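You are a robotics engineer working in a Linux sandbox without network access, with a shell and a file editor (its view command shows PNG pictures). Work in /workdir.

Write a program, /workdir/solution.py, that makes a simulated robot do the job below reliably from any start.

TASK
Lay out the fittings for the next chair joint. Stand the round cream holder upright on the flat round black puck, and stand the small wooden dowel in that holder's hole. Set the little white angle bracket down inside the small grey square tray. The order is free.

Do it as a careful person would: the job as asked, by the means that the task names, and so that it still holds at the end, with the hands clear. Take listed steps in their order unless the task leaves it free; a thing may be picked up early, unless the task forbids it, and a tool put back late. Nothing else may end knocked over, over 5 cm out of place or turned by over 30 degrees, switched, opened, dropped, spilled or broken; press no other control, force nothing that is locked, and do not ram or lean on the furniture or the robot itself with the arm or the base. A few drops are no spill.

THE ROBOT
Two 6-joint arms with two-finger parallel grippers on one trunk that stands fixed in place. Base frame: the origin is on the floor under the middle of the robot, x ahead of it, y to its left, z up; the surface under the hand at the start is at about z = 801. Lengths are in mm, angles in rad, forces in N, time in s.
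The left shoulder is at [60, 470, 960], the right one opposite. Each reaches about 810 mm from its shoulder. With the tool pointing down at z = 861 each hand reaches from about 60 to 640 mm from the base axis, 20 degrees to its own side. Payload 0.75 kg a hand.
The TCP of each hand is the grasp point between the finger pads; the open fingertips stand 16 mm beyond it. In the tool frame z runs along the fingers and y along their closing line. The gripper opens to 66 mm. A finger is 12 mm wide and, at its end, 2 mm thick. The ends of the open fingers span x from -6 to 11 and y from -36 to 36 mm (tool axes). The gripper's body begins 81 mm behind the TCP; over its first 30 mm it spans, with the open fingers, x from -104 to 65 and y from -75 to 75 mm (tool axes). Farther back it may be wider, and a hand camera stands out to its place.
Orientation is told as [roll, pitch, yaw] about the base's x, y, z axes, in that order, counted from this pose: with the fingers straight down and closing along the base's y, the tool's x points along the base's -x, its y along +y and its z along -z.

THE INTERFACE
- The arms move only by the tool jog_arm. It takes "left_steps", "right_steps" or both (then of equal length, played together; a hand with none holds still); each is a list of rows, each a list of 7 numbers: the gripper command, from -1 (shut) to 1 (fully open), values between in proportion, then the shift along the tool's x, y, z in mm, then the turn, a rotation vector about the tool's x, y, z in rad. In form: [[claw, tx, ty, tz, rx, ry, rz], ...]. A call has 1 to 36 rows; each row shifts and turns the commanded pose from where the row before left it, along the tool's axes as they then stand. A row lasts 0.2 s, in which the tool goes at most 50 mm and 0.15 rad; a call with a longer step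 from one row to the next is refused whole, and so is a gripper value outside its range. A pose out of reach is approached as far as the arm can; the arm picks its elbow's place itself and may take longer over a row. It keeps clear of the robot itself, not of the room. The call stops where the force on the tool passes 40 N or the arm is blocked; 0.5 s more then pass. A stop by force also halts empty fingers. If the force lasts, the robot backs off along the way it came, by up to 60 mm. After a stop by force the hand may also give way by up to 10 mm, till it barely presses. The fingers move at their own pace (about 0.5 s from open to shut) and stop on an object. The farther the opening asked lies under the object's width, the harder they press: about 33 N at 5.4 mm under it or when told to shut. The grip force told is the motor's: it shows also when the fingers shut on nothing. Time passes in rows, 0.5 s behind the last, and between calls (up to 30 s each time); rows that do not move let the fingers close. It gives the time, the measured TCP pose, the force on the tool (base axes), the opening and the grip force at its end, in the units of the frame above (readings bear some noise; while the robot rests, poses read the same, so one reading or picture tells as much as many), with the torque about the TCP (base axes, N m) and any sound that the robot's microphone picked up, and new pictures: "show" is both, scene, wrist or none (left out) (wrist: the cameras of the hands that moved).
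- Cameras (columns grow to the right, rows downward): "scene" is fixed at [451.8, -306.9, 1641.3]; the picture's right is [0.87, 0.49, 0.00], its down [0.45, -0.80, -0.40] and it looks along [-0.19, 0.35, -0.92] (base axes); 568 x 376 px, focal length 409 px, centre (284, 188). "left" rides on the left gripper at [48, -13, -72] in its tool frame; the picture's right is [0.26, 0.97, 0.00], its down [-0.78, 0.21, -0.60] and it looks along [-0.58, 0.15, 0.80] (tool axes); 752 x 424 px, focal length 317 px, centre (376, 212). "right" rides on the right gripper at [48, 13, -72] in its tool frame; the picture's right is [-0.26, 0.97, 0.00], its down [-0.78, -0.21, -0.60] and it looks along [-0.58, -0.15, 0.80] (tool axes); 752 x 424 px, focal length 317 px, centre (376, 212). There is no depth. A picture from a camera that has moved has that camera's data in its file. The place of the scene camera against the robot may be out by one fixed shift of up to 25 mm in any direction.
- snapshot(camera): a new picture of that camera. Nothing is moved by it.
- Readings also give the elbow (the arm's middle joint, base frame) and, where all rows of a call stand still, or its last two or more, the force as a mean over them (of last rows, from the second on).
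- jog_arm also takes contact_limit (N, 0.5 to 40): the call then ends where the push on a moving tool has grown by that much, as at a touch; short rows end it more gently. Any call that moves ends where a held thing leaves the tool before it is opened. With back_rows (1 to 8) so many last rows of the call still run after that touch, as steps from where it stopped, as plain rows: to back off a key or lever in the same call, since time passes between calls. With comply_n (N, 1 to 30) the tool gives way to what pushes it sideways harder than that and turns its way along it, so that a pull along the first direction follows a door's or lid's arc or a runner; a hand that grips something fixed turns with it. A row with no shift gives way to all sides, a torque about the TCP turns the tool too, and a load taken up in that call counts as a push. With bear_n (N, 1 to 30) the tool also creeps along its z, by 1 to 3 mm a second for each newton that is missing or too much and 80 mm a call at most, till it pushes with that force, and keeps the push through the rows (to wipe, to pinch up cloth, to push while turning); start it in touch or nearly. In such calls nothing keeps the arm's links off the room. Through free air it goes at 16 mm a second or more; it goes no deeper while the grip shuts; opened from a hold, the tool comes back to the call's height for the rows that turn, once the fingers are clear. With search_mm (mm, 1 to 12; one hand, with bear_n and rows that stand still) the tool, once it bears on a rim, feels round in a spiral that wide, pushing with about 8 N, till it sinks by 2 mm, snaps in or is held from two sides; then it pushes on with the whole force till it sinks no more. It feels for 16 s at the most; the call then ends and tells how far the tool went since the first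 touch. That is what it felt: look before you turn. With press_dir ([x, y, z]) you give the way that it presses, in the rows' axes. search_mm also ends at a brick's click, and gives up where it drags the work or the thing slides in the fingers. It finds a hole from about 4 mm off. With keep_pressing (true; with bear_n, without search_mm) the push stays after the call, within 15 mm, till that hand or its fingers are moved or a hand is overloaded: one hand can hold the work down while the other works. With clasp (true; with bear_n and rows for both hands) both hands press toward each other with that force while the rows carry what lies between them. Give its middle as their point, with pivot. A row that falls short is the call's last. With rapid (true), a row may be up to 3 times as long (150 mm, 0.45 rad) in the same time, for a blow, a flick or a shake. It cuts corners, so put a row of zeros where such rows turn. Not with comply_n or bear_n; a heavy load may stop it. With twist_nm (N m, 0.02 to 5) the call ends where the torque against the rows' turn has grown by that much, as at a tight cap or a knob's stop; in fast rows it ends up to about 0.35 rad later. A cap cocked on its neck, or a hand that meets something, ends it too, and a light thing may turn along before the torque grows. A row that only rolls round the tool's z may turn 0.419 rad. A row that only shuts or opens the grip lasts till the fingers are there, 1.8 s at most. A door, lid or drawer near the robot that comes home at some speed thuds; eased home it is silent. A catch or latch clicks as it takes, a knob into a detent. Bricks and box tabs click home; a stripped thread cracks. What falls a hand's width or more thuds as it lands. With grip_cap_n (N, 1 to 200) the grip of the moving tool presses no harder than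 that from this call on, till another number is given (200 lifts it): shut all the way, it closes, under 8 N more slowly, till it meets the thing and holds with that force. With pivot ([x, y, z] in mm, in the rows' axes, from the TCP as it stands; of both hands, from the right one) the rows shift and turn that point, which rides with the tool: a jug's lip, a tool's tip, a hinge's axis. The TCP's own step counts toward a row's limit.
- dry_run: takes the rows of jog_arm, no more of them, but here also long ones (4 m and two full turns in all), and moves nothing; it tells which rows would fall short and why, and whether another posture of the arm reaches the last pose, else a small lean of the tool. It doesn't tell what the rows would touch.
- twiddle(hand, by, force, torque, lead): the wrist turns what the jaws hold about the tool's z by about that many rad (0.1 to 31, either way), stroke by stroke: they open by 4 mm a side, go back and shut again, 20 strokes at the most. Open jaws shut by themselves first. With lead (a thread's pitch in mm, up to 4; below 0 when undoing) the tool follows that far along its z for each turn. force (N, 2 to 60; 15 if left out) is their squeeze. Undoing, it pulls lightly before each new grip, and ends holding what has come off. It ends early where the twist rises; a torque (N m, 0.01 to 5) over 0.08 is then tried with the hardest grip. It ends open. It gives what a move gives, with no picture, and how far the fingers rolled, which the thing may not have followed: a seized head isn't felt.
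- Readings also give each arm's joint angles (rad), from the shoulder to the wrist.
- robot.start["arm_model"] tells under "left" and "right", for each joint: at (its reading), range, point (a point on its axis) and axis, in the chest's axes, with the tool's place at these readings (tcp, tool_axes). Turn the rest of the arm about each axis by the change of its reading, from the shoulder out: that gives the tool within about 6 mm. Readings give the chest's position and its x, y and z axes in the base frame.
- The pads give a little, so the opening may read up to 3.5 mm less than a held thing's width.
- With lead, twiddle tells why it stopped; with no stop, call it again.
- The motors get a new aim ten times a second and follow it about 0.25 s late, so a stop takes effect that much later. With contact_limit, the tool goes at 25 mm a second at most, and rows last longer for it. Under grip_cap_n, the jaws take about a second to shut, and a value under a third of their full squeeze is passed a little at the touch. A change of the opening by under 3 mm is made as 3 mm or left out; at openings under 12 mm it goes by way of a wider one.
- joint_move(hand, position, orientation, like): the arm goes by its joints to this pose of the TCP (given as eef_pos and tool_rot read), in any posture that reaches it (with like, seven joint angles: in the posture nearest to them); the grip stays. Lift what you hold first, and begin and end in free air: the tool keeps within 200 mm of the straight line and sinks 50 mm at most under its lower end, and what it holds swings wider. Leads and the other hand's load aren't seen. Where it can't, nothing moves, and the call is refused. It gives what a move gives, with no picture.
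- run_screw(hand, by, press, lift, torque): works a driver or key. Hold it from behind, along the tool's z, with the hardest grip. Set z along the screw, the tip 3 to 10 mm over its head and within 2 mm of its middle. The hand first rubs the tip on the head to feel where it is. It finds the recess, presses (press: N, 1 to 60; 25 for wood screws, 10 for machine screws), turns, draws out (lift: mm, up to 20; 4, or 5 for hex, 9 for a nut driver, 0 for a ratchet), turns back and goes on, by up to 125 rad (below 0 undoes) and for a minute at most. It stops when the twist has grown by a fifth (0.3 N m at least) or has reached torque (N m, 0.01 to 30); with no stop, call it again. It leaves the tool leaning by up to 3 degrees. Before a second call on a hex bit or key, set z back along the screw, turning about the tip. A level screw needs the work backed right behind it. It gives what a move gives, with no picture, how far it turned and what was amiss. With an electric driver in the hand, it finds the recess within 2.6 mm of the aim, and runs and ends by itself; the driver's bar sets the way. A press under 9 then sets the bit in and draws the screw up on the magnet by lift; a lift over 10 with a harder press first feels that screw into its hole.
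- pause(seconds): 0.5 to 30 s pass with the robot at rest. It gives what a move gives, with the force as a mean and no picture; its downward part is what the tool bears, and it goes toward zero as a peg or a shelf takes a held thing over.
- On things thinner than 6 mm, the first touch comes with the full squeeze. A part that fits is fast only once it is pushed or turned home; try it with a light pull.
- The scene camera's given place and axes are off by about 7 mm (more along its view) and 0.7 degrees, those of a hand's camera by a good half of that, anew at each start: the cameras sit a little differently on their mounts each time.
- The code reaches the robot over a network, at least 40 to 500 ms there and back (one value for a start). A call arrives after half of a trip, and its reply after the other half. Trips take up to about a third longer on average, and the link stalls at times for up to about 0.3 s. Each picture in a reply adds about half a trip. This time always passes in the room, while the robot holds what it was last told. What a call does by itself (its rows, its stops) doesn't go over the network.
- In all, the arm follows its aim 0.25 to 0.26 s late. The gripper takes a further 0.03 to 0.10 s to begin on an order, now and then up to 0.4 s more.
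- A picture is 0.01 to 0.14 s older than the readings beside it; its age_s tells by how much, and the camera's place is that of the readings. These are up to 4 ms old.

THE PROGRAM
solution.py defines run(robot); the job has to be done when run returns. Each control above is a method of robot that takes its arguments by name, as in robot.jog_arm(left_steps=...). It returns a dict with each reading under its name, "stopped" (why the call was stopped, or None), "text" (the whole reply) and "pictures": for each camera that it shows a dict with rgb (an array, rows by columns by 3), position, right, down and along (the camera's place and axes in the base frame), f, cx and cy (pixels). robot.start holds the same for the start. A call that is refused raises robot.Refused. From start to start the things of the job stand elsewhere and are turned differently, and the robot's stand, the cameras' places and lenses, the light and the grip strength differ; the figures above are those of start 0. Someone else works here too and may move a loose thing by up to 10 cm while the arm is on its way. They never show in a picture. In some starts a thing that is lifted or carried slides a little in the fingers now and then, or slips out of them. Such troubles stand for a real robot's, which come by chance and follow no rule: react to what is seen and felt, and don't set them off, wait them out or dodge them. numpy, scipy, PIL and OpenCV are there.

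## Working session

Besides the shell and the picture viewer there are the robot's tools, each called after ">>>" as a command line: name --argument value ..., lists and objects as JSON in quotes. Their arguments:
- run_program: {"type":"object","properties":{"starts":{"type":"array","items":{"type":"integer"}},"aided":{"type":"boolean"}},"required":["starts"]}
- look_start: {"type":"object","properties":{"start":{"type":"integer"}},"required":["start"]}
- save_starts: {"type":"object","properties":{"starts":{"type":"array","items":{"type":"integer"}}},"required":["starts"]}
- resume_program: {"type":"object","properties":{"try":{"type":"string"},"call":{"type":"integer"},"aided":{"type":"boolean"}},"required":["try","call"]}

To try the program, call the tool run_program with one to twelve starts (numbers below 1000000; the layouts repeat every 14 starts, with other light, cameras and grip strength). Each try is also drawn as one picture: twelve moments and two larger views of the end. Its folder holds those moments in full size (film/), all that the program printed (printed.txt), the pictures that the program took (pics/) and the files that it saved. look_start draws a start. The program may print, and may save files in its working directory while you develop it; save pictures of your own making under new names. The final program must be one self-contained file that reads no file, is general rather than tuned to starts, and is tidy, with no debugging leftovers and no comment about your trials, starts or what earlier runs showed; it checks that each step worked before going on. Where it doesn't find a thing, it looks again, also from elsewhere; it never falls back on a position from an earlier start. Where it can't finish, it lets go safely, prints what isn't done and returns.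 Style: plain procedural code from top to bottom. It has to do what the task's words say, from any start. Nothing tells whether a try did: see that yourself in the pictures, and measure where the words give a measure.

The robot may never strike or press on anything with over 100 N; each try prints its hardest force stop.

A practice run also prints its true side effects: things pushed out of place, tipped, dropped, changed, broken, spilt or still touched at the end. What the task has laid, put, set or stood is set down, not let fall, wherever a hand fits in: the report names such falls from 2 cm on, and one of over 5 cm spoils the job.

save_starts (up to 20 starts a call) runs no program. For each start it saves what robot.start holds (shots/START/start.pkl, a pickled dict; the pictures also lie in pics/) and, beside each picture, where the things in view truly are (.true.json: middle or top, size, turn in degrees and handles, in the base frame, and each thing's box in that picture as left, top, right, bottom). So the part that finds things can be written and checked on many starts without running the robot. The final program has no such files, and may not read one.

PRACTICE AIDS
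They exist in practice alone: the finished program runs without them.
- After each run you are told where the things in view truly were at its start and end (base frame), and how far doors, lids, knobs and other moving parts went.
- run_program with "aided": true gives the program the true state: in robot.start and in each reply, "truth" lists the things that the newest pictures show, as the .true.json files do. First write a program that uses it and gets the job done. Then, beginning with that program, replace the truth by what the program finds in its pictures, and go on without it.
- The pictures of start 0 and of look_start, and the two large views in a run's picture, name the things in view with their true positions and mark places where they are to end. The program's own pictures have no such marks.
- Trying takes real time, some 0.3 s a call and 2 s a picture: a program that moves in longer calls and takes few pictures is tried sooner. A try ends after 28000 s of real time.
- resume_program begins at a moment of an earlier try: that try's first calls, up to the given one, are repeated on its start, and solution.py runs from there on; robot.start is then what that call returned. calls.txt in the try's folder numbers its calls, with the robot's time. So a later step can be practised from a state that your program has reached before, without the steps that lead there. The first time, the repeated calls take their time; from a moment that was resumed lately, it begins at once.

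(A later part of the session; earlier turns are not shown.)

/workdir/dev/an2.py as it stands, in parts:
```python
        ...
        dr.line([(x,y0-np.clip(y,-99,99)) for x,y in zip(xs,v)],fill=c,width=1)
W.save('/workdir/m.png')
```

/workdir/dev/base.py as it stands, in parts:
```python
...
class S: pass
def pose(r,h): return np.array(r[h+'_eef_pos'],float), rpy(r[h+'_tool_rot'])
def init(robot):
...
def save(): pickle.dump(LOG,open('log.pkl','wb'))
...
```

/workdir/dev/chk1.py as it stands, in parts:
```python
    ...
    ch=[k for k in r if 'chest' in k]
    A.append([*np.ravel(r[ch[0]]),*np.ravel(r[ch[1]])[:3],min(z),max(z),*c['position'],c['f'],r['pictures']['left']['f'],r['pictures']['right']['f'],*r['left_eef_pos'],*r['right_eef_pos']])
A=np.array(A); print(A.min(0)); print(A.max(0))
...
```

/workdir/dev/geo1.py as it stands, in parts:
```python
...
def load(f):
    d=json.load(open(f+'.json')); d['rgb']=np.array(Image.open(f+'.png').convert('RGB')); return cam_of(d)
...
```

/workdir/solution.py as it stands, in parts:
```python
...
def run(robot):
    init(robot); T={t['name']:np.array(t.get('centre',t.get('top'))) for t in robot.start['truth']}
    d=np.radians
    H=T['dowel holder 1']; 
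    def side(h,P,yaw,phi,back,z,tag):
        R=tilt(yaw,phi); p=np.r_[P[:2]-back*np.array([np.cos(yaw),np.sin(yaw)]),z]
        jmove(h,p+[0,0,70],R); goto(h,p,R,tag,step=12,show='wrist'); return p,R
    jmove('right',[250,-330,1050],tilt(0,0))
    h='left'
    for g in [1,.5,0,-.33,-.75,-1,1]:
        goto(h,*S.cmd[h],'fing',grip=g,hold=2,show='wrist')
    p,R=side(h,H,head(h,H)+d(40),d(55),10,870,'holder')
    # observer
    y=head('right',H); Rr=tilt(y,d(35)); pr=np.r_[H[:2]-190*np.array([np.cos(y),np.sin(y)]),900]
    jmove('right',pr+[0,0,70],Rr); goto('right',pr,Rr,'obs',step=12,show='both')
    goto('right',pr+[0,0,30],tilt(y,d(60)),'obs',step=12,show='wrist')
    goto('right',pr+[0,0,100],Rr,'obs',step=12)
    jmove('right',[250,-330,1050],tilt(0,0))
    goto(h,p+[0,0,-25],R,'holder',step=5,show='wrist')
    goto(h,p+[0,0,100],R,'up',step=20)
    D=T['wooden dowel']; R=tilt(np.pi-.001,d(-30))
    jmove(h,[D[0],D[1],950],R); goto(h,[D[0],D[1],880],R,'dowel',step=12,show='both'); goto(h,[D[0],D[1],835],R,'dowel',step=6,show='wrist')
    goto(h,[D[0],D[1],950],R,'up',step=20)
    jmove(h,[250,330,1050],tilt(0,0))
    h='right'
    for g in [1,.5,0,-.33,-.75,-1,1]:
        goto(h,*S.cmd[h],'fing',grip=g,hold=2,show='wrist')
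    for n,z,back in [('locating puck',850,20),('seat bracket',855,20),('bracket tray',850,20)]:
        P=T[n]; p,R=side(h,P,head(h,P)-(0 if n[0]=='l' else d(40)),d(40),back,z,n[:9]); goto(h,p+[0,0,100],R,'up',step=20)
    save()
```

```bash
mkdir -p /workdir/src; cd /workdir/src; cat > a_geometry.py <<'E'
"""Stands the dowel in the holder and the holder on the puck, and sets the bracket in the tray.

Things are found by fitting their outlines to the pictures. The scene camera gives rough places,
a hand's camera guides that hand onto a thing, and the other hand watches while it is set down.
Poses are 4 x 4 matrices in the base frame; lengths are in mm and angles in rad.
"""
from itertools import product
from types import SimpleNamespace

import cv2
import numpy as np
from numpy.linalg import inv, norm
from scipy.spatial import cKDTree
from scipy.spatial.transform import Rotation

DEG = np.pi / 180
UP = np.array([0.0, 0.0, 1.0])
TABLE = 801.0
BENCH = np.array([[200.0, -440.0], [800.0, 440.0]])
SIDE = {"left": 1, "right": -1}
OTHER = {"left": "right", "right": "left"}


class Trouble(Exception):
    """A step did not work; the program lets go and takes a fresh look."""


# ---------------------------------------------------------------- poses and shapes

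def pose(turn=(0, 0, 0), shift=(0, 0, 0)):
    T = np.eye(4)
    T[:3, :3] = cv2.Rodrigues(np.array(turn, float))[0]
    T[:3, 3] = shift
    return T


def about_z(angle):
    return pose((0, 0, angle))


def about_y(angle):
    return pose((0, angle, 0))


def place(T):
    return T[:3, 3].copy()


def turn_of(T):
    return Rotation.from_matrix(T[:3, :3]).as_rotvec()


def apply(T, points):
    return np.asarray(points, float) @ T[:3, :3].T + T[:3, 3]


def shifted(T, shift):
    return pose(shift=shift) @ T


def turned(T, turn, pivot):
    return shifted(pose(turn) @ shifted(T, -pivot), pivot)


def between(A, B, share):
    step = inv(A) @ B
    return A @ pose(share * turn_of(step), share * place(step))


def leaning(yaw, lean):
    """The tool's orientation with its fingers leaning from straight down toward that heading."""
    return about_z(yaw) @ about_y(np.pi - lean)


def grid(xs, ys, zs):
    return np.stack(np.meshgrid(xs, ys, zs), -1).reshape(-1, 3).astype(float)


def lathe(*rings):
    angles = np.arange(36) * 10 * DEG
    return np.array([[r * np.cos(a), r * np.sin(a), z] for r, z in rings for a in angles])


def rounded_box(x, y, *rings):
    return np.vstack([lathe(*rings) + corner for corner in grid((-x, x), (-y, y), [0])])


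def thing(parts, height, radius, rests, period=None, rough=0.2):
    """Convex parts, the ways it can lie on the table, and the turn after which it looks the same."""
    return SimpleNamespace(parts=parts, height=height, radius=radius, rests=rests, period=period,
                           rough=rough, middle=(np.vstack(parts).min(0) + np.vstack(parts).max(0)) / 2)


THINGS = {
    "dowel": thing([lathe((3.2, -20), (4, -19), (4, 19), (3.2, 20))], 8, 21,
                   [pose((0, 90 * DEG, 0), (0, 0, 4))], 180 * DEG),
    "holder": thing([lathe((20.6, 0), (21.25, 0.7), (21.25, 12.5), (20.6, 13.2)),
                     lathe((12.6, 13), (12.6, 34.3), (12, 35))], 55, 22, [pose()]),
    "puck": thing([lathe((23, 0), (23, 14))], 14, 24, [pose()], rough=0.7),
    "bracket": thing([grid((-11, 11), (-10, 10), (0, 3)), grid((-11, -8), (-10, 10), (0, 22))], 22, 16,
                     [pose(), pose((90 * DEG, 0, 0), (0, 11, 10)),
                      pose((0, 135 * DEG, 0), (0, 0, 17.7)) @ pose(shift=(11, 0, 0))], 360 * DEG),
    "tray": thing([rounded_box(20, 22, (2, 0), (3, 1.5), (3, 13), (2.1, 15.1), (0, 16))], 16, 33,
                  [pose()], 180 * DEG, rough=0.4),
}


def both_fingers(part, opening):
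    part = part + (0, opening / 2, 0)
    return [part, part * (1, -1, 1)]


def finger_tips(opening):
    tip, root = grid((-1.3, 8.7), (0, 1.8), [15]), grid((-15.7, 17.3), (3.9, 18.6), [-26])
    return both_fingers(np.vstack([tip, root]), opening)


def finger_roots(opening):
    front, knuckle = grid((-13, 17), (2, 17), [-16]), grid((-18, 30), (2, 22), (-26, -38))
    return both_fingers(np.vstack([front, knuckle, grid((-25, 20), (2, 30), [-70])]), opening)
E
cat > b_vision.py <<'E'


# ---------------------------------------------------------------- seeing

def camera_pose(picture):
    T = pose(shift=picture["position"])
    u, _, v = np.linalg.svd(np.array([picture["right"], picture["down"], picture["along"]], float).T)
    T[:3, :3] = u @ v
    return T


def project(view, points):
    ahead = (points - view.T[:3, 3]) @ view.T[:3, :3]
    return view.f * ahead[..., :2] / np.maximum(ahead[..., 2:], 1) + view.centre


def sample(image, pixels, outside=0):
    flat = pixels.reshape(-1, 2).astype(np.float32)
    padded = np.resize(flat, (-(-len(flat) // 1000), 1000, 2))
    values = cv2.remap(image, padded, None, cv2.INTER_LINEAR, borderValue=outside)
    return values.ravel()[:len(flat)].reshape(pixels.shape[:-1])


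def on_bench(points):
    return ((points[:, :2] > BENCH[0]) & (points[:, :2] < BENCH[1])).all(1)


def covered(view, parts, T, margin=3):
    """A copy of the view in which whatever lies behind these parts is left out."""
    free = view.free.copy()
    for part in parts:
        hull = cv2.convexHull(np.clip(project(view, apply(T, part)), -1e4, 1e4).round().astype(np.int32))
        cv2.fillConvexPoly(free, hull, 0)
        cv2.polylines(free, [hull], True, 0, 2 * margin)
    return SimpleNamespace(**{**vars(view), "free": free})


def make_view(picture, T, tool=None, opening=0):
    """A picture with its camera and, for each thing, a map that is 0 on the table and 1 or more on it."""
    rgb = cv2.GaussianBlur(picture["rgb"].astype(np.float32), (0, 0), 0.8)
    free = np.pad(np.ones(np.subtract(rgb.shape[:2], 6), np.float32), 3)
    view = SimpleNamespace(T=T, f=picture["f"], centre=np.array([picture["cx"], picture["cy"]]) - 0.5,
                           free=free, slack=0 if tool is None else 15)
    if tool is not None:
        view = covered(view, finger_tips(opening) + finger_roots(opening), tool)
    rows, columns = np.nonzero(view.free[::8, ::8])
    rays = np.c_[(8 * np.c_[columns, rows] - view.centre) / view.f, np.ones(len(rows))] @ T[:3, :3].T
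    table = on_bench(place(T) + rays * (T[2, 3] - TABLE) / np.maximum(-rays[:, 2:], 1e-3))
    ground = np.median(rgb[8 * rows, 8 * columns][table if table.sum() > 50 else slice(None)], 0)
    red, green, blue = np.moveaxis(rgb - ground, 2, 0)
    light = (red + green + blue) / ground.sum()
    unit = 4 + 0.16 * ground.mean()
    yellow = ((red + green) / 2 - blue) / unit
    grey = light - np.maximum(yellow - 0.8, 0) * 1.5
    view.maps = {"holder": yellow, "dowel": (red - blue) / (1.8 * unit) + 0.3 * light,
                 "bracket": grey / 0.9, "tray": grey / 0.45, "puck": -light / 0.17, "fingers": -light / 0.2}
    return view


def outline(view, parts, T, count):
    """About so many points on the silhouette of the parts, and its outward normals in the picture."""
    hulls = []
    for part in parts:
        points = apply(T, part)
        pixels = project(view, points)
        order = cv2.convexHull(pixels.astype(np.float32), returnPoints=False)[:, 0]
        sides = pixels[np.roll(order, -1)] - pixels[order]
        lengths = norm(sides, axis=1) + 1e-9
        hulls.append((points[order], pixels[order], sides[:, ::-1] * (1, -1) / lengths[:, None], lengths))
    step = sum(hull[3].sum() for hull in hulls) / count
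    found = []
    for corners, _, normals, lengths in hulls:
        ends = np.cumsum(lengths)
        marks = np.arange(step / 2, ends[-1], step)
        side = np.searchsorted(ends, marks)
        rest = ((ends[side] - marks) / lengths[side])[:, None]
        points = rest * corners[side] + (1 - rest) * corners[(side + 1) % len(corners)]
        beyond = project(view, points) + normals[side] * 0.3 * step
        outer = np.all([(beyond @ n.T - (p * n).sum(1)).max(1) > 0 for _, p, n, _ in hulls], 0)
        found.append((points[outer], normals[side][outer]))
    return map(np.vstack, zip(*found))


def pixels_per_mm(view, point):
    return view.f / max((point - place(view.T)) @ view.T[:3, 2], 30)


def match(view, kind, parts, T, shifts, blur, least=0.6):
    """The best score (up to 1) that the outline gets at one of these shifts, and that pose."""
    points, normals = outline(view, parts, T, 60)
    across = normals * max(1.3, blur * pixels_per_mm(view, points.mean(0)))
    pixels = project(view, points + shifts[:, None])
    contrast = sample(view.maps[kind], pixels - across) - sample(view.maps[kind], pixels + across)
    seen = sample(view.free, pixels - across) * sample(view.free, pixels + across)
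    scores = (np.tanh(1.5 * contrast) * seen).sum(1) / np.maximum(seen.sum(1), least * len(points))
    return scores.max(), shifted(T, shifts[scores.argmax()])


def snap(view, kind, parts, T, reach, least=0.6):
    """Matches the outline within reach of a pose, first coarsely and then finely."""
    for span, depth, step in ((reach, reach, 1.5), (1.5, 4, 0.5)):
        across = np.arange(-span, span + 0.01, step)
        shifts = grid(across, across, np.linspace(-depth, depth, 5)) @ view.T[:3, :3].T
        score, T = match(view, kind, parts, T, shifts, 1.3 * step, least)
    return score, T


def edge_misfit(view, kind, parts, T, span, above=-np.inf):
    """Outline points, how far the picture's edge lies from each (mm), how that changes, and weights."""
    points, normals = outline(view, parts, T, 160)
    pixels = project(view, points)
    scale = pixels_per_mm(view, points.mean(0))
    span = max(1.5, span * scale)
    offsets = np.arange(-span - 1, span + 1.01, 0.5)
    line = pixels[:, None] + offsets[:, None] * normals[:, None]
    profile = sample(view.maps[kind], line)
    fall, offsets = profile[:, :-2] - profile[:, 2:], offsets[1:-1]
    peak = 1 + np.argmax((fall * np.exp(-0.5 * (offsets / span) ** 2))[:, 1:-1], 1)
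    before, top, after = (fall[np.arange(len(peak)), peak + k] for k in (-1, 0, 1))
    misfit = offsets[peak] + np.clip((after - before) / np.maximum(2 * top - before - after, 1e-6), -2, 2) / 4
    weight = np.clip(top / 0.25, 0, 1) ** 2 * sample(view.free, line).min(1) * (points[:, 2] > above)
    slope = np.stack([((project(view, points + e) - pixels) * normals).sum(1) for e in np.eye(3) * 0.1], 1)
    return points, misfit / scale, slope * 10 / scale, weight, scale


def unknown(T, pivot, shift, turn, axes=None):
    """A pose to be fitted, with how far it may well be off, along and about the given axes."""
    axes = np.kron(np.eye(2), np.eye(3) if axes is None else axes[:3, :3])
    spread = np.r_[np.broadcast_to(shift, 3), np.broadcast_to(turn, 3) * DEG]
    return SimpleNamespace(T=T, start=T, pivot=pivot, change=np.zeros(6),
                           stiffness=axes @ np.diag(spread ** -2.0) @ axes.T)


def fit(sightings, unknowns):
    """Moves the unknown poses until the outlines lie on the edges in the pictures.

    A sighting is (view, kind, parts, the thing's unknown, the camera's unknown or None, lowest height seen).
    """
    slot = {id(u): slice(6 * i, 6 * i + 6) for i, u in enumerate(unknowns)}
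    for span in (2.0, 1.5, 1.0, 1.0, 0.7, 0.7):
        normal, pull = np.zeros((6 * len(unknowns),) * 2), np.zeros(6 * len(unknowns))
        for u in unknowns:
            normal[slot[id(u)], slot[id(u)]] = u.stiffness
            pull[slot[id(u)]] = -u.stiffness @ u.change
        for view, kind, parts, body, camera, above in sightings:
            rough = THINGS[kind].rough if kind in THINGS else 0.2
            if camera:
                view.T = camera.T
            points, misfit, slope, weight, scale = edge_misfit(view, kind, parts, body.T, span + rough, above)
            noise = np.hypot(rough, 0.5 / scale)
            weight = weight / (1 + (misfit / (noise + 0.3 * span)) ** 2) / (2 * noise) ** 2
            rows = np.zeros((len(points), len(pull)))
            for u, sign in ((body, 1), (camera, -1)):
                if u:
                    rows[:, slot[id(u)]] = sign * np.c_[slope, np.cross(points - u.pivot, slope)]
            normal += rows.T @ (rows * weight[:, None])
            pull += rows.T @ (misfit * weight)
        step = np.linalg.solve(normal, pull)
        for u in unknowns:
            u.change += step[slot[id(u)]]
            u.T = shifted(turned(u.start, u.change[3:], u.pivot), u.change[:3])


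def middle(kind, T):
    return apply(T, THINGS[kind].middle)


def refine(view, kind, T, reach=3, least=0.6):
    """Fits a thing that is near this pose. Gives the score, the pose and the tilt that it seems to have."""
    parts = THINGS[kind].parts
    T = snap(view, kind, parts, T, reach, least)[1] if view.slack else T
    tilt = 3 if view.slack else 0.1
    body = unknown(T, middle(kind, T), (5, 5, max(view.slack / 2, 0.1)), (tilt, tilt, 15))
    fit([(view, kind, parts, body, None, -np.inf)], [body])
    score = match(view, kind, parts, body.T, np.zeros((1, 3)), 0.6 + THINGS[kind].rough, least)[0]
    return score, body.T, body.change[3:] * (1, 1, 0)


def candidates(view, kind, spots):
    """Scores the thing in every way that it can lie, at those spots where the picture has its colour."""
    item = THINGS[kind]
    spots = spots[on_bench(spots)]
    pixels = project(view, spots + UP * middle(kind, item.rests[0])[2])
    width = 2 * int(6 * min(pixels_per_mm(view, spots.mean(0)), 3)) + 1 if len(spots) else 1
    colour = cv2.dilate(cv2.blur(view.maps[kind], (3, 3)) * view.free, np.ones((width, width)))
    spots = spots[sample(colour, pixels) > 0.7]
    cells, cell_of = np.unique(spots[:, :2] // 50, axis=0, return_inverse=True)
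    yaws = np.arange(0, item.period - 0.01, 15 * DEG) if item.period else [0]
    found = []
    for cell, (way, rest) in product(range(len(cells)), enumerate(item.rests)):
        near = spots[cell_of.ravel() == cell]
        near = near[np.random.default_rng(0).permutation(len(near))[:1200]]
        for yaw in yaws:
            T = shifted(about_z(yaw) @ rest, near.mean(0))
            score, T = match(view, kind, item.parts, T, near - near.mean(0), 2.2)
            found.append((score - 0.03 * bool(way), T, way))
            if score < 0.2 and yaw > 50 * DEG:
                break
    return sorted(found, key=lambda entry: -entry[0])


def find(view, kind, near=None, reach=45):
    """The thing as this view shows it near a place, or anywhere on the bench; None if it isn't there."""
    low, high = BENCH if near is None else (near[:2] - reach, near[:2] + reach)
    heights = TABLE + np.linspace(-1, 1, 5 if view.slack else 1) * view.slack
    spots = grid(np.arange(low[0], high[0], 2), np.arange(low[1], high[1], 2), heights)
    best = None
    for score, T, way in candidates(view, kind, spots)[:8]:
        if score > 0.35:
            score, T, tilt = refine(view, kind, T)
            score -= 0.03 * bool(way)
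            if score > (best.score if best else 0.0):
                best = SimpleNamespace(score=score, T=T, tilt=tilt, way=way)
    return best


def find_mount(picture, tool, opening):
    """Where a hand's camera really sits on the tool, judged from how it sees the fingers."""
    mount = inv(tool) @ camera_pose(picture)
    view = make_view(picture, camera_pose(picture), tool, opening)
    view.T, view.free = mount, np.ones_like(view.free)
    view = covered(view, finger_roots(opening), pose())
    parts = finger_tips(opening)
    T = snap(view, "fingers", parts, pose(), 12, least=0.2)[1]
    fingers = unknown(T, np.zeros(3), 5, 0.3)
    fit([(view, "fingers", parts, fingers, None, -15)], [fingers])
    score = match(view, "fingers", parts, fingers.T, np.zeros((1, 3)), 0.7, least=0.2)[0]
    return score, inv(fingers.T) @ mount
E
cd ../dev; cat > ld.py <<'E'
import glob,pickle,json,time,sys
from PIL import Image, ImageDraw
for f in sorted(glob.glob('/workdir/src/[a-y]_*.py')): exec(compile(open(f).read(),f,'exec'))
np.set_printoptions(linewidth=200,suppress=True,precision=2)
NAMES={'dowel holder 1':'holder','locating puck':'puck','wooden dowel':'dowel','seat bracket':'bracket','bracket tray':'tray'}
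def rd(r,h):
    T=pose(shift=r[h+'_eef_pos']); T[:3,:3]=Rotation.from_euler('xyz',r[h+'_tool_rot']).as_matrix()@np.diag([-1.,1,-1]); return T
def overlay(rgb,view,items,sc=1,gain=1,mask=False):
    im=cv2.resize(np.clip(rgb*float(gain),0,255).astype(np.uint8),None,fx=sc,fy=sc,interpolation=cv2.INTER_CUBIC)
    if mask:
        m=cv2.resize(view.free,None,fx=sc,fy=sc,interpolation=cv2.INTER_NEAREST)<.5; im[m]=im[m]*[.8,.8,1]+[0,0,0]; e=cv2.Canny(m.astype(np.uint8)*255,50,100)>0; im[e]=(0,120,255)
    for parts,T,col in items:
        P,N=outline(view,parts,T,200)
        for u in (project(view,P)+.5)*sc:
            if 0<=u[0]<im.shape[1] and 0<=u[1]<im.shape[0]: im[int(u[1]),int(u[0])]=col
    return im
def sheet(ims,cols,out='/workdir/m.png'):
    h=max(i.shape[0] for i in ims);w=max(i.shape[1] for i in ims); W=np.zeros((h*(-(-len(ims)//cols)),w*cols,3),np.uint8)
    for k,i in enumerate(ims): W[k//cols*h:k//cols*h+i.shape[0],k%cols*w:k%cols*w+i.shape[1]]=i
    Image.fromarray(W).save(out)
def label(im,t): cv2.putText(im,t,(3,12),0,.42,(0,255,0),1); return im
def truth_of(s,cam='scene'): return {NAMES[t['name']]:t for t in json.load(open(f'/workdir/shots/{s}/pics/000_{cam}.true.json'))['things'] if t['name'] in NAMES}
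E
cat > t_mount.py <<'E'
from ld import *
A=[];ims=[]
for s in range(60):
    r=pickle.load(open(f'../shots/{s}/start.pkl','rb'))
    for h in SIDE:
        p=r['pictures'][h]; tool=rd(r,h); t=time.time(); sc,m=find_mount(p,tool,r[h+'_grip_width']); m0=inv(tool)@camera_pose(p); d=inv(m0)@m
        A.append([s,sc,*place(d),*turn_of(d)/DEG,time.time()-t])
        v=make_view(p,tool@m,tool,r[h+'_grip_width']); ims.append((sc,label(overlay(p['rgb'],v,[(finger_tips(r[h+'_grip_width']),tool,(255,0,0))],gain=1.5,mask=True),f'{s} {h} {sc:.2f}')))
A=np.array(A); print(np.percentile(A,[0,5,50,95,100],axis=0)); print(A[A[:,1].argsort()[:8]])
ims.sort(key=lambda e:e[0]); sheet([i[1] for i in ims[:5]+ims[60:61]],3)
E
python3 t_mount.py
```

```text
[[  0.     0.27  -7.4   -6.84 -12.72  -0.11  -0.15  -0.49   0.02]
 [  2.95   0.77  -4.42  -4.53  -9.13  -0.04  -0.09  -0.29   0.02]
 [ 29.5    0.97  -0.25  -0.11  -0.57   0.01   0.     0.03   0.03]
 [ 56.05   0.99   4.38   3.68   9.08   0.09   0.06   0.35   0.04]
 [ 59.     1.     6.58   6.98  10.73   0.12   0.12   0.46   0.06]]
[[51.    0.27  5.83 -6.84  8.7  -0.03 -0.01 -0.02  0.03]
 [46.    0.74  3.43 -1.97 -0.04  0.02  0.01  0.01  0.04]
 [32.    0.75 -4.23 -5.1   3.1  -0.02  0.07 -0.47  0.03]
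 [13.    0.76  6.58 -1.63 10.66 -0.01  0.01  0.04  0.02]
 [48.    0.76  5.36 -3.82  6.19 -0.03 -0.05  0.26  0.04]
 [40.    0.77 -6.5  -3.2   4.37 -0.02  0.05 -0.36  0.03]
 [53.    0.77 -7.4  -0.48 10.73 -0.   -0.03 -0.03  0.03]
 [11.    0.77 -2.29  4.12  7.61  0.07 -0.15  0.4   0.02]]
```

View /workdir/m.png

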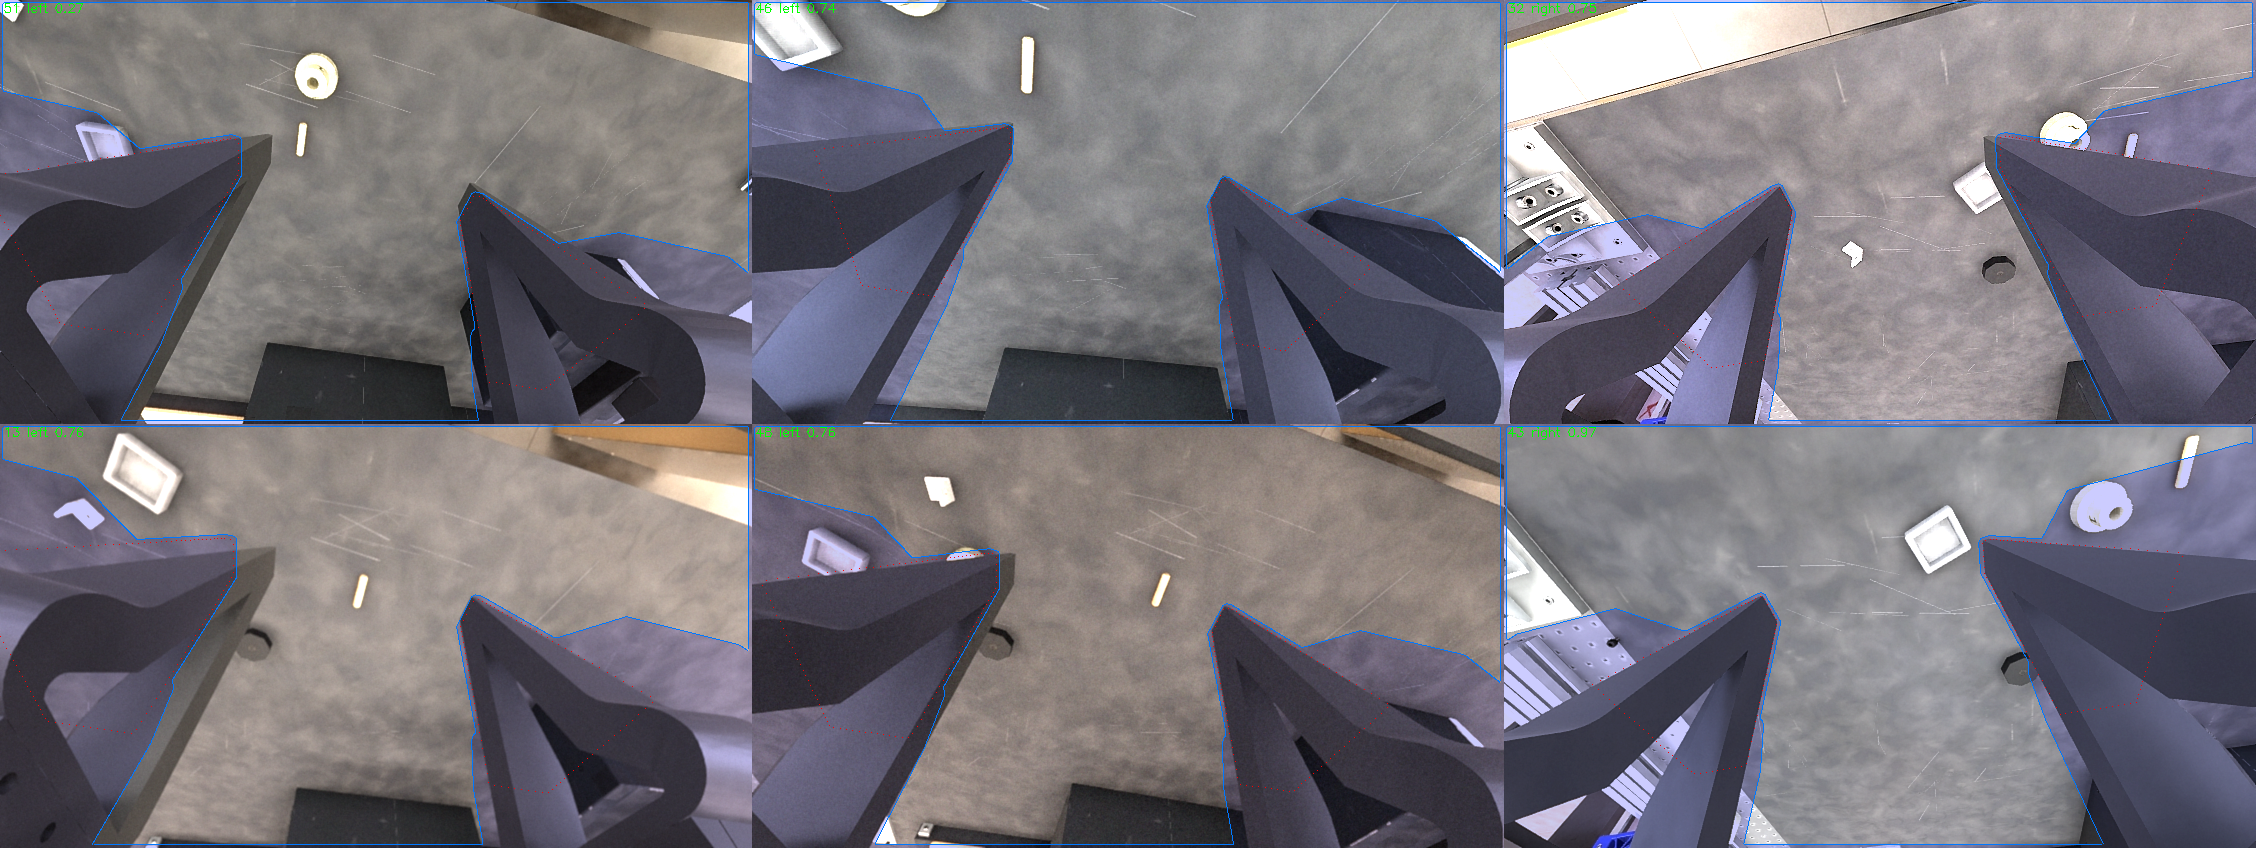

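```bash
cd /workdir/src; python3 - <<'E'
import re
s=open('b_vision.py').read()
s=s.replace('''def covered(view, parts, T, margin=3):
    """A copy of the view in which whatever lies behind these parts is left out."""''','''def altered(view, **changes):
    return SimpleNamespace(**{**vars(view), **changes})


def covered(view, parts, T, margin=3):
    """A copy of the view in which whatever lies behind these parts is left out."""''')
s=s.replace('return SimpleNamespace(**{**vars(view), "free": free})','return altered(view, free=free)')
s=s.replace('free=free, slack=0 if tool is None else 15)','free=free, floor=-np.inf, slack=0 if tool is None else 15)')
s=s.replace('''        found.append((points[outer]''','''        outer &= points[:, 2] > view.floor
        found.append((points[outer]''')
s=s.replace('def edge_misfit(view, kind, parts, T, span, above=-np.inf):','def edge_misfit(view, kind, parts, T, span):')
s=s.replace(' * (points[:, 2] > above)','')
s=s.replace("the camera's unknown or None, lowest height seen).","the camera's unknown or None).")
s=s.replace('body, camera, above in','body, camera in').replace('span + rough, above)','span + rough)').replace('body, None, -np.inf)','body, None)')
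s=s.replace('''    for span, depth, step in ((reach, reach, 1.5), (1.5, 4, 0.5)):
        across = np.arange(-span, span + 0.01, step)
        shifts = grid(across, across, np.linspace(-depth, depth, 5)) @ view.T[:3, :3].T
''','''    deep = 0.75 * pixels_per_mm(view, place(T))
    for span, step in ((reach, 1.5), (1.5, 0.5)):
        across = np.arange(-span, span + 0.01, step)
        shifts = grid(across, across, np.linspace(-1, 1, 1 + 2 * int(min(span / step, 4 * deep))) * 1.5 * span) @ view.T[:3, :3].T
''')
a=s.index('    view.T, view.free = mount')
s=s[:a]+'''    view = altered(view, T=mount, free=np.ones_like(view.free), floor=-15)
    parts = finger_tips(opening)
    fingers = unknown(snap(view, "fingers", parts, pose(), 10.5)[1], np.zeros(3), 5, 0.3)
    fit([(view, "fingers", parts, fingers, None)], [fingers])
    return match(view, "fingers", parts, fingers.T, np.zeros((1, 3)), 0.7)[0], inv(fingers.T) @ mount
'''
s=s.replace('''    deep = 0.75 * pixels_per_mm(view, place(T))
''','').replace('''np.linspace(-1, 1, 1 + 2 * int(min(span / step, 4 * deep))) * 1.5 * span)''','''1.5 * across)''')
open('b_vision.py','w').write(s)
s=open('a_geometry.py').read()
s=s.replace('''    front, knuckle = grid((-13, 17), (2, 17), [-16]), grid((-18, 30), (2, 22), (-26, -38))
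    return both_fingers(np.vstack([front, knuckle, grid((-25, 20), (2, 30), [-70])]), opening)''','''    knuckle = np.vstack([grid((-14, 17), (3, 21), [-22]), grid((-18, 26), (3, 22), (-34, -42))])
    return both_fingers(np.vstack([knuckle, grid((-25, 15), (3, 30), [-65])]), opening)''')
open('a_geometry.py','w').write(s)
E
cd ../dev; sed -i 's/A.append(\[s,sc,\*place(d),\*turn_of(d)\/DEG,time.time()-t\])/A.append([s,sc,*place(d),*turn_of(d)\/DEG,time.time()-t,*(place(m)*[1,SIDE[h],1]),*(place(m0)*[1,SIDE[h],1])])/' t_mount.py; python3 t_mount.py
```

```text
[[  0.     0.62  -5.28  -6.21 -12.72  -0.23  -0.16  -0.59   0.02  40.04 -19.3  -82.54  47.24 -13.82 -73.11]
 [  2.95   0.8   -4.03  -4.08  -9.09  -0.11  -0.1   -0.33   0.03  43.78 -16.99 -80.4   47.65 -13.54 -72.89]
 [ 29.5    0.95  -0.28   0.15  -1.43   0.04   0.     0.05   0.03  48.81 -13.3  -73.48  48.26 -12.9  -72.51]
 [ 56.05   0.99   3.97   3.6    7.51   0.17   0.08   0.39   0.04  53.9   -8.49 -65.75  49.06 -12.14 -72.1 ]
 [ 59.     1.     5.53   6.83  10.47   0.36   0.16   0.53   0.06  57.19  -7.23 -63.35  49.44 -11.85 -70.89]]
[[ 35.     0.62  -1.72   0.57  -7.66  -0.05   0.06   0.     0.02  52.26 -15.76 -78.98  48.73 -13.04 -72.48]
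 [  6.     0.68  -1.6    2.56 -11.72  -0.13  -0.01   0.16   0.04  51.97 -15.12 -82.54  47.61 -12.31 -71.6 ]
 [ 46.     0.72   3.16  -0.12  -1.47  -0.02   0.03  -0.13   0.03  50.34  -9.79 -74.07  48.59 -12.59 -72.95]
 [ 29.     0.76  -4.02  -4.35 -12.72   0.24   0.01  -0.08   0.03  56.95 -19.3  -78.51  47.25 -12.59 -70.89]
 [ 25.     0.77  -0.61   2.58  -1.25   0.11  -0.16   0.39   0.03  47.56 -12.02 -74.92  48.68 -12.95 -72.38]
 [  7.     0.8    0.3   -1.59  -1.87   0.14   0.04  -0.11   0.04  50.99 -12.47 -73.12  48.61 -12.15 -72.57]
 [ 11.     0.8   -2.32   4.17   7.44  -0.02  -0.1    0.26   0.04  41.48  -9.21 -68.81  48.42 -13.45 -72.29]
 [ 46.     0.81   3.76  -0.67   2.01   0.08  -0.01  -0.12   0.03  46.86 -15.39 -70.45  48.46 -11.92 -72.46]]
```

View /workdir/m.png

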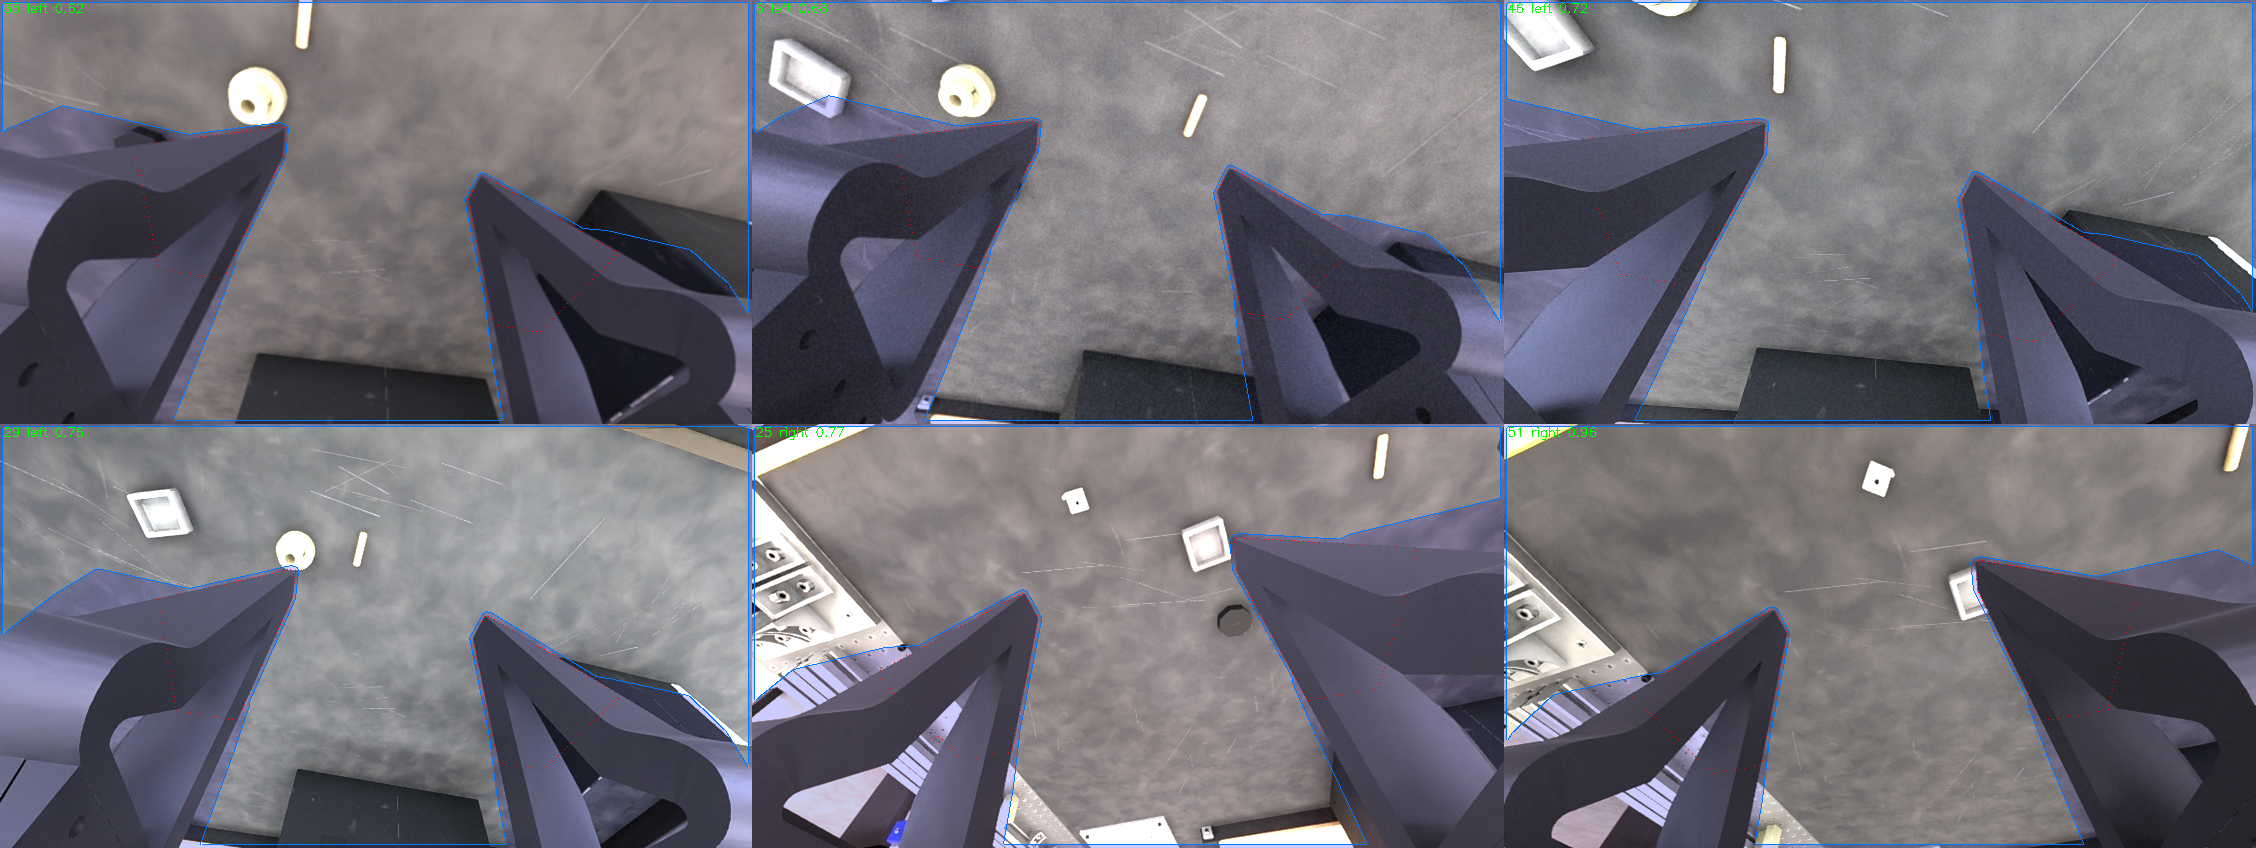

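```bash
cd /workdir/dev; cat > t_scene.py <<'E'
from ld import *
res={k:[] for k in THINGS}; bad=[]
for s in range(int(sys.argv[1]),int(sys.argv[2])):
    r=pickle.load(open(f'../shots/{s}/start.pkl','rb')); p=r['pictures']['scene']; v=make_view(p,camera_pose(p)); tr=truth_of(s)
    for k in THINGS:
        t=time.time(); f=find(v,k); dt=time.time()-t
        tt=tr.get(k) or truth_of(s%14).get(k)
        if f is None: print(s,k,'none',k in tr); d=np.array([99,99]); 
        else:
            d=middle(k,f.T)[:2]-tt['centre'][:2]; res[k].append([f.score,norm(d),dt,f.way])
        if f is None or norm(d)>30 or f.score<.7:
            if f: print(s,k,'score',round(f.score,2),d,'visible',k in tr,f.way)
            im=overlay(p['rgb'],v,[(THINGS[k].parts,f.T,(255,0,0))] if f else [],sc=3,gain=1.3)
            for c in ([tt['centre']]+([middle(k,f.T)] if f and norm(d)>30 else [])):
                u=(project(v,np.array(c,float))*3).astype(int).clip(0,[1700,1120]); bad.append(label(np.pad(im,((100,100),(100,100),(0,0)))[u[1]:u[1]+200,u[0]:u[0]+200].copy(),f'{s} {k} {f.score if f else 0:.2f}'))
for k in res: print(k); print(np.percentile(res[k],[0,5,50,95,100],axis=0))
if bad: sheet(bad[:60],10)
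E
time python3 t_scene.py 0 60
```

```text
0 dowel score 0.98 [ 30.33 -14.85] visible True 0
0 holder score 0.97 [ 30.76 -12.24] visible True 0
0 puck score 0.96 [ 28.66 -12.27] visible True 0
0 bracket score 0.99 [30.1  -9.67] visible True 0
0 tray score 1.0 [28.99 -9.5 ] visible True 0
1 dowel score 0.98 [-32.22   1.62] visible True 0
1 holder score 0.96 [-33.56   2.52] visible True 0
1 puck score 0.83 [-33.72  -0.15] visible True 0
1 bracket score 0.83 [123.38 258.02] visible True 0
1 tray score 1.0 [-36.58   2.57] visible True 0
2 puck score 0.76 [17.94 24.27] visible True 0
2 bracket score 0.97 [19.07 23.53] visible True 0
7 dowel score 1.0 [19.92 26.04] visible True 0
7 holder score 0.98 [19.05 25.9 ] visible True 0
7 bracket score 1.0 [15.83 28.59] visible True 0
7 tray score 1.0 [15.4  28.05] visible True 0
18 dowel score 1.0 [ 28.71 -10.18] visible True 0
18 holder score 0.98 [28.86 -8.56] visible True 0
23 tray score 0.63 [-249.13 -133.13] visible True 0
26 tray score 0.79 [  13.94 -393.4 ] visible True 0
29 dowel score 0.99 [-31.89   7.6 ] visible True 0
29 holder score 0.98 [-32.01   7.13] visible True 0
29 puck score 0.91 [-32.26   5.71] visible True 0
29 bracket score 0.97 [-35.1    4.99] visible True 0
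29 tray score 1.0 [-32.81   5.38] visible True 0
31 dowel score 0.99 [ 23.18 -22.19] visible True 0
31 holder score 0.97 [ 23.51 -18.65] visible True 0
34 dowel score 0.99 [-21.94 -20.9 ] visible True 0
34 holder score 0.98 [-23.27 -19.34] visible True 0
34 puck score 0.94 [-23.33 -20.04] visible True 0
34 bracket score 0.98 [-23.25 -19.47] visible True 0
34 tray score 1.0 [-24.77 -19.11] visible True 0
36 holder score 0.66 [ -1.96 -26.25] visible True 0
41 puck score 0.67 [ -49.79 -520.53] visible True 0
43 holder score 0.56 [-2.58 -5.58] visible True 0
46 bracket score 0.96 [28.31 15.96] visible True 0
52 dowel score 0.99 [-37.51  10.94] visible True 0
52 holder score 0.96 [-37.98  11.94] visible True 0
52 puck score 0.98 [-36.64  10.88] visible True 0
52 bracket score 0.82 [ 35.69 -38.93] visible True 1
52 tray score 1.0 [-35.59  10.04] visible True 0
59 dowel score 0.67 [-177.69  201.29] visible True 0
dowel
[[  0.67   1.68   0.1    0.  ]
 [  0.95   5.91   0.11   0.  ]
 [  1.    19.73   0.2    0.  ]
 [  1.    32.83   0.52   0.  ]
 [  1.   268.5    0.68   0.  ]]
holder
[[ 0.56  2.98  0.03  0.  ]
 [ 0.84  7.48  0.04  0.  ]
 [ 0.97 19.98  0.06  0.  ]
 [ 0.99 32.81  0.11  0.  ]
 [ 0.99 39.81  0.14  0.  ]]
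puck
[[  0.67   4.32   0.18   0.  ]
 [  0.75   6.13   0.19   0.  ]
 [  0.93  19.7    0.24   0.  ]
 [  0.98  32.81   0.42   0.  ]
 [  0.99 522.9    0.55   0.  ]]
bracket
[[  0.82   3.13   0.3    0.  ]
 [  0.93   7.14   0.38   0.  ]
 [  0.98  18.29   0.62   0.  ]
 [  0.99  32.82   1.85   0.  ]
 [  1.   286.     4.45   1.  ]]
tray
[[  0.63   4.28   0.12   0.  ]
 [  0.8    8.13   0.13   0.  ]
 [  1.    20.05   0.29   0.  ]
 [  1.    36.68   0.68   0.  ]
 [  1.   393.65   1.54   0.  ]]
real	1m51.446s
user	2m18.728s
sys	0m0.356s
```

View /workdir/m.png

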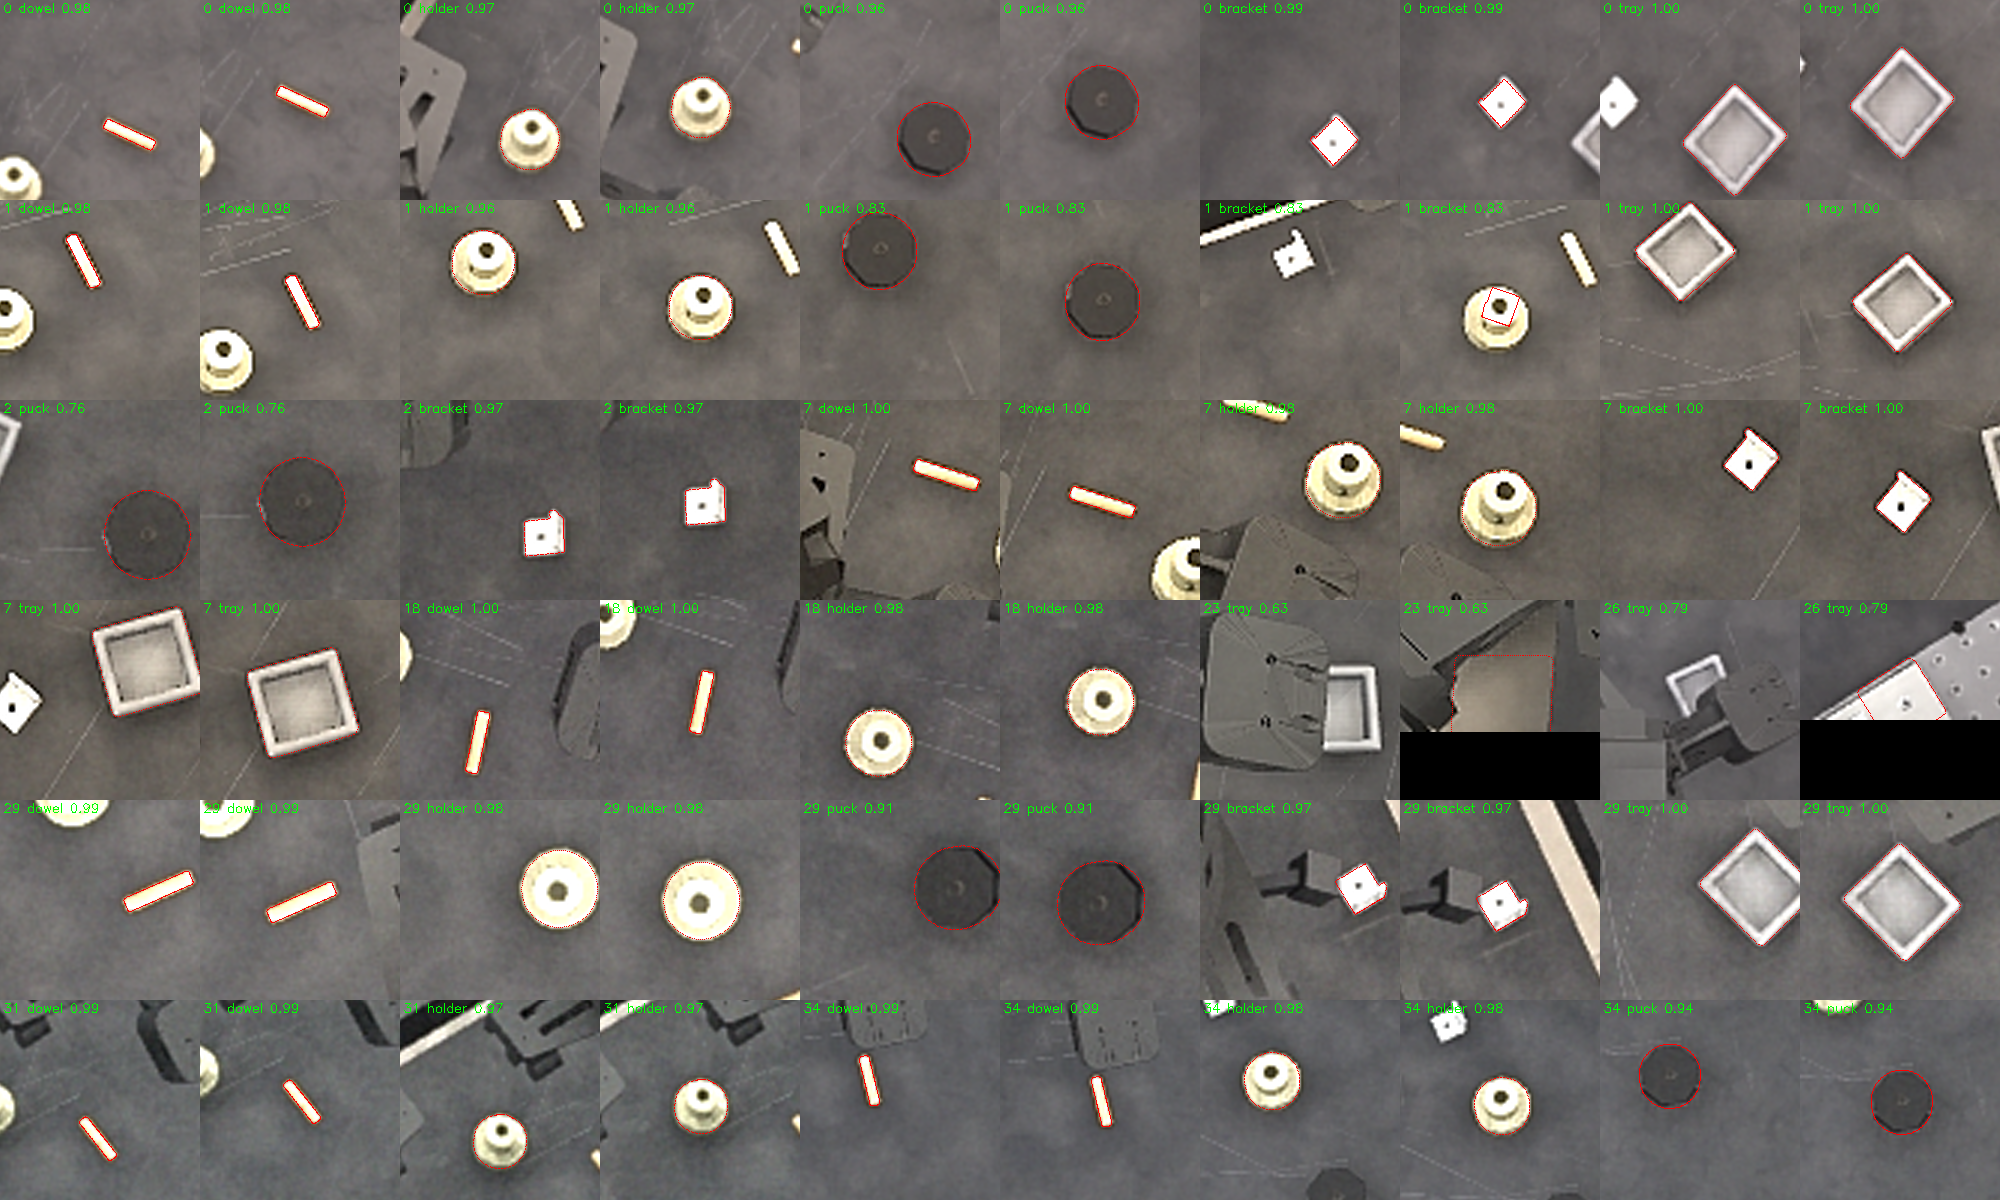

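```bash
cd /workdir/dev; cat > t2.py <<'E'
from ld import *
ims=[]
for s,k in [(36,'holder'),(43,'holder'),(41,'puck'),(52,'bracket'),(59,'dowel'),(2,'puck')]:
    r=pickle.load(open(f'../shots/{s}/start.pkl','rb')); p=r['pictures']['scene']; v=make_view(p,camera_pose(p)); f=find(v,k)
    ims.append(label(overlay(p['rgb'],v,[(THINGS[k].parts,f.T,(255,0,0))]),f'{s} {k}'))
sheet(ims,3)
E
python3 t2.py
```

```text
(no output)
```

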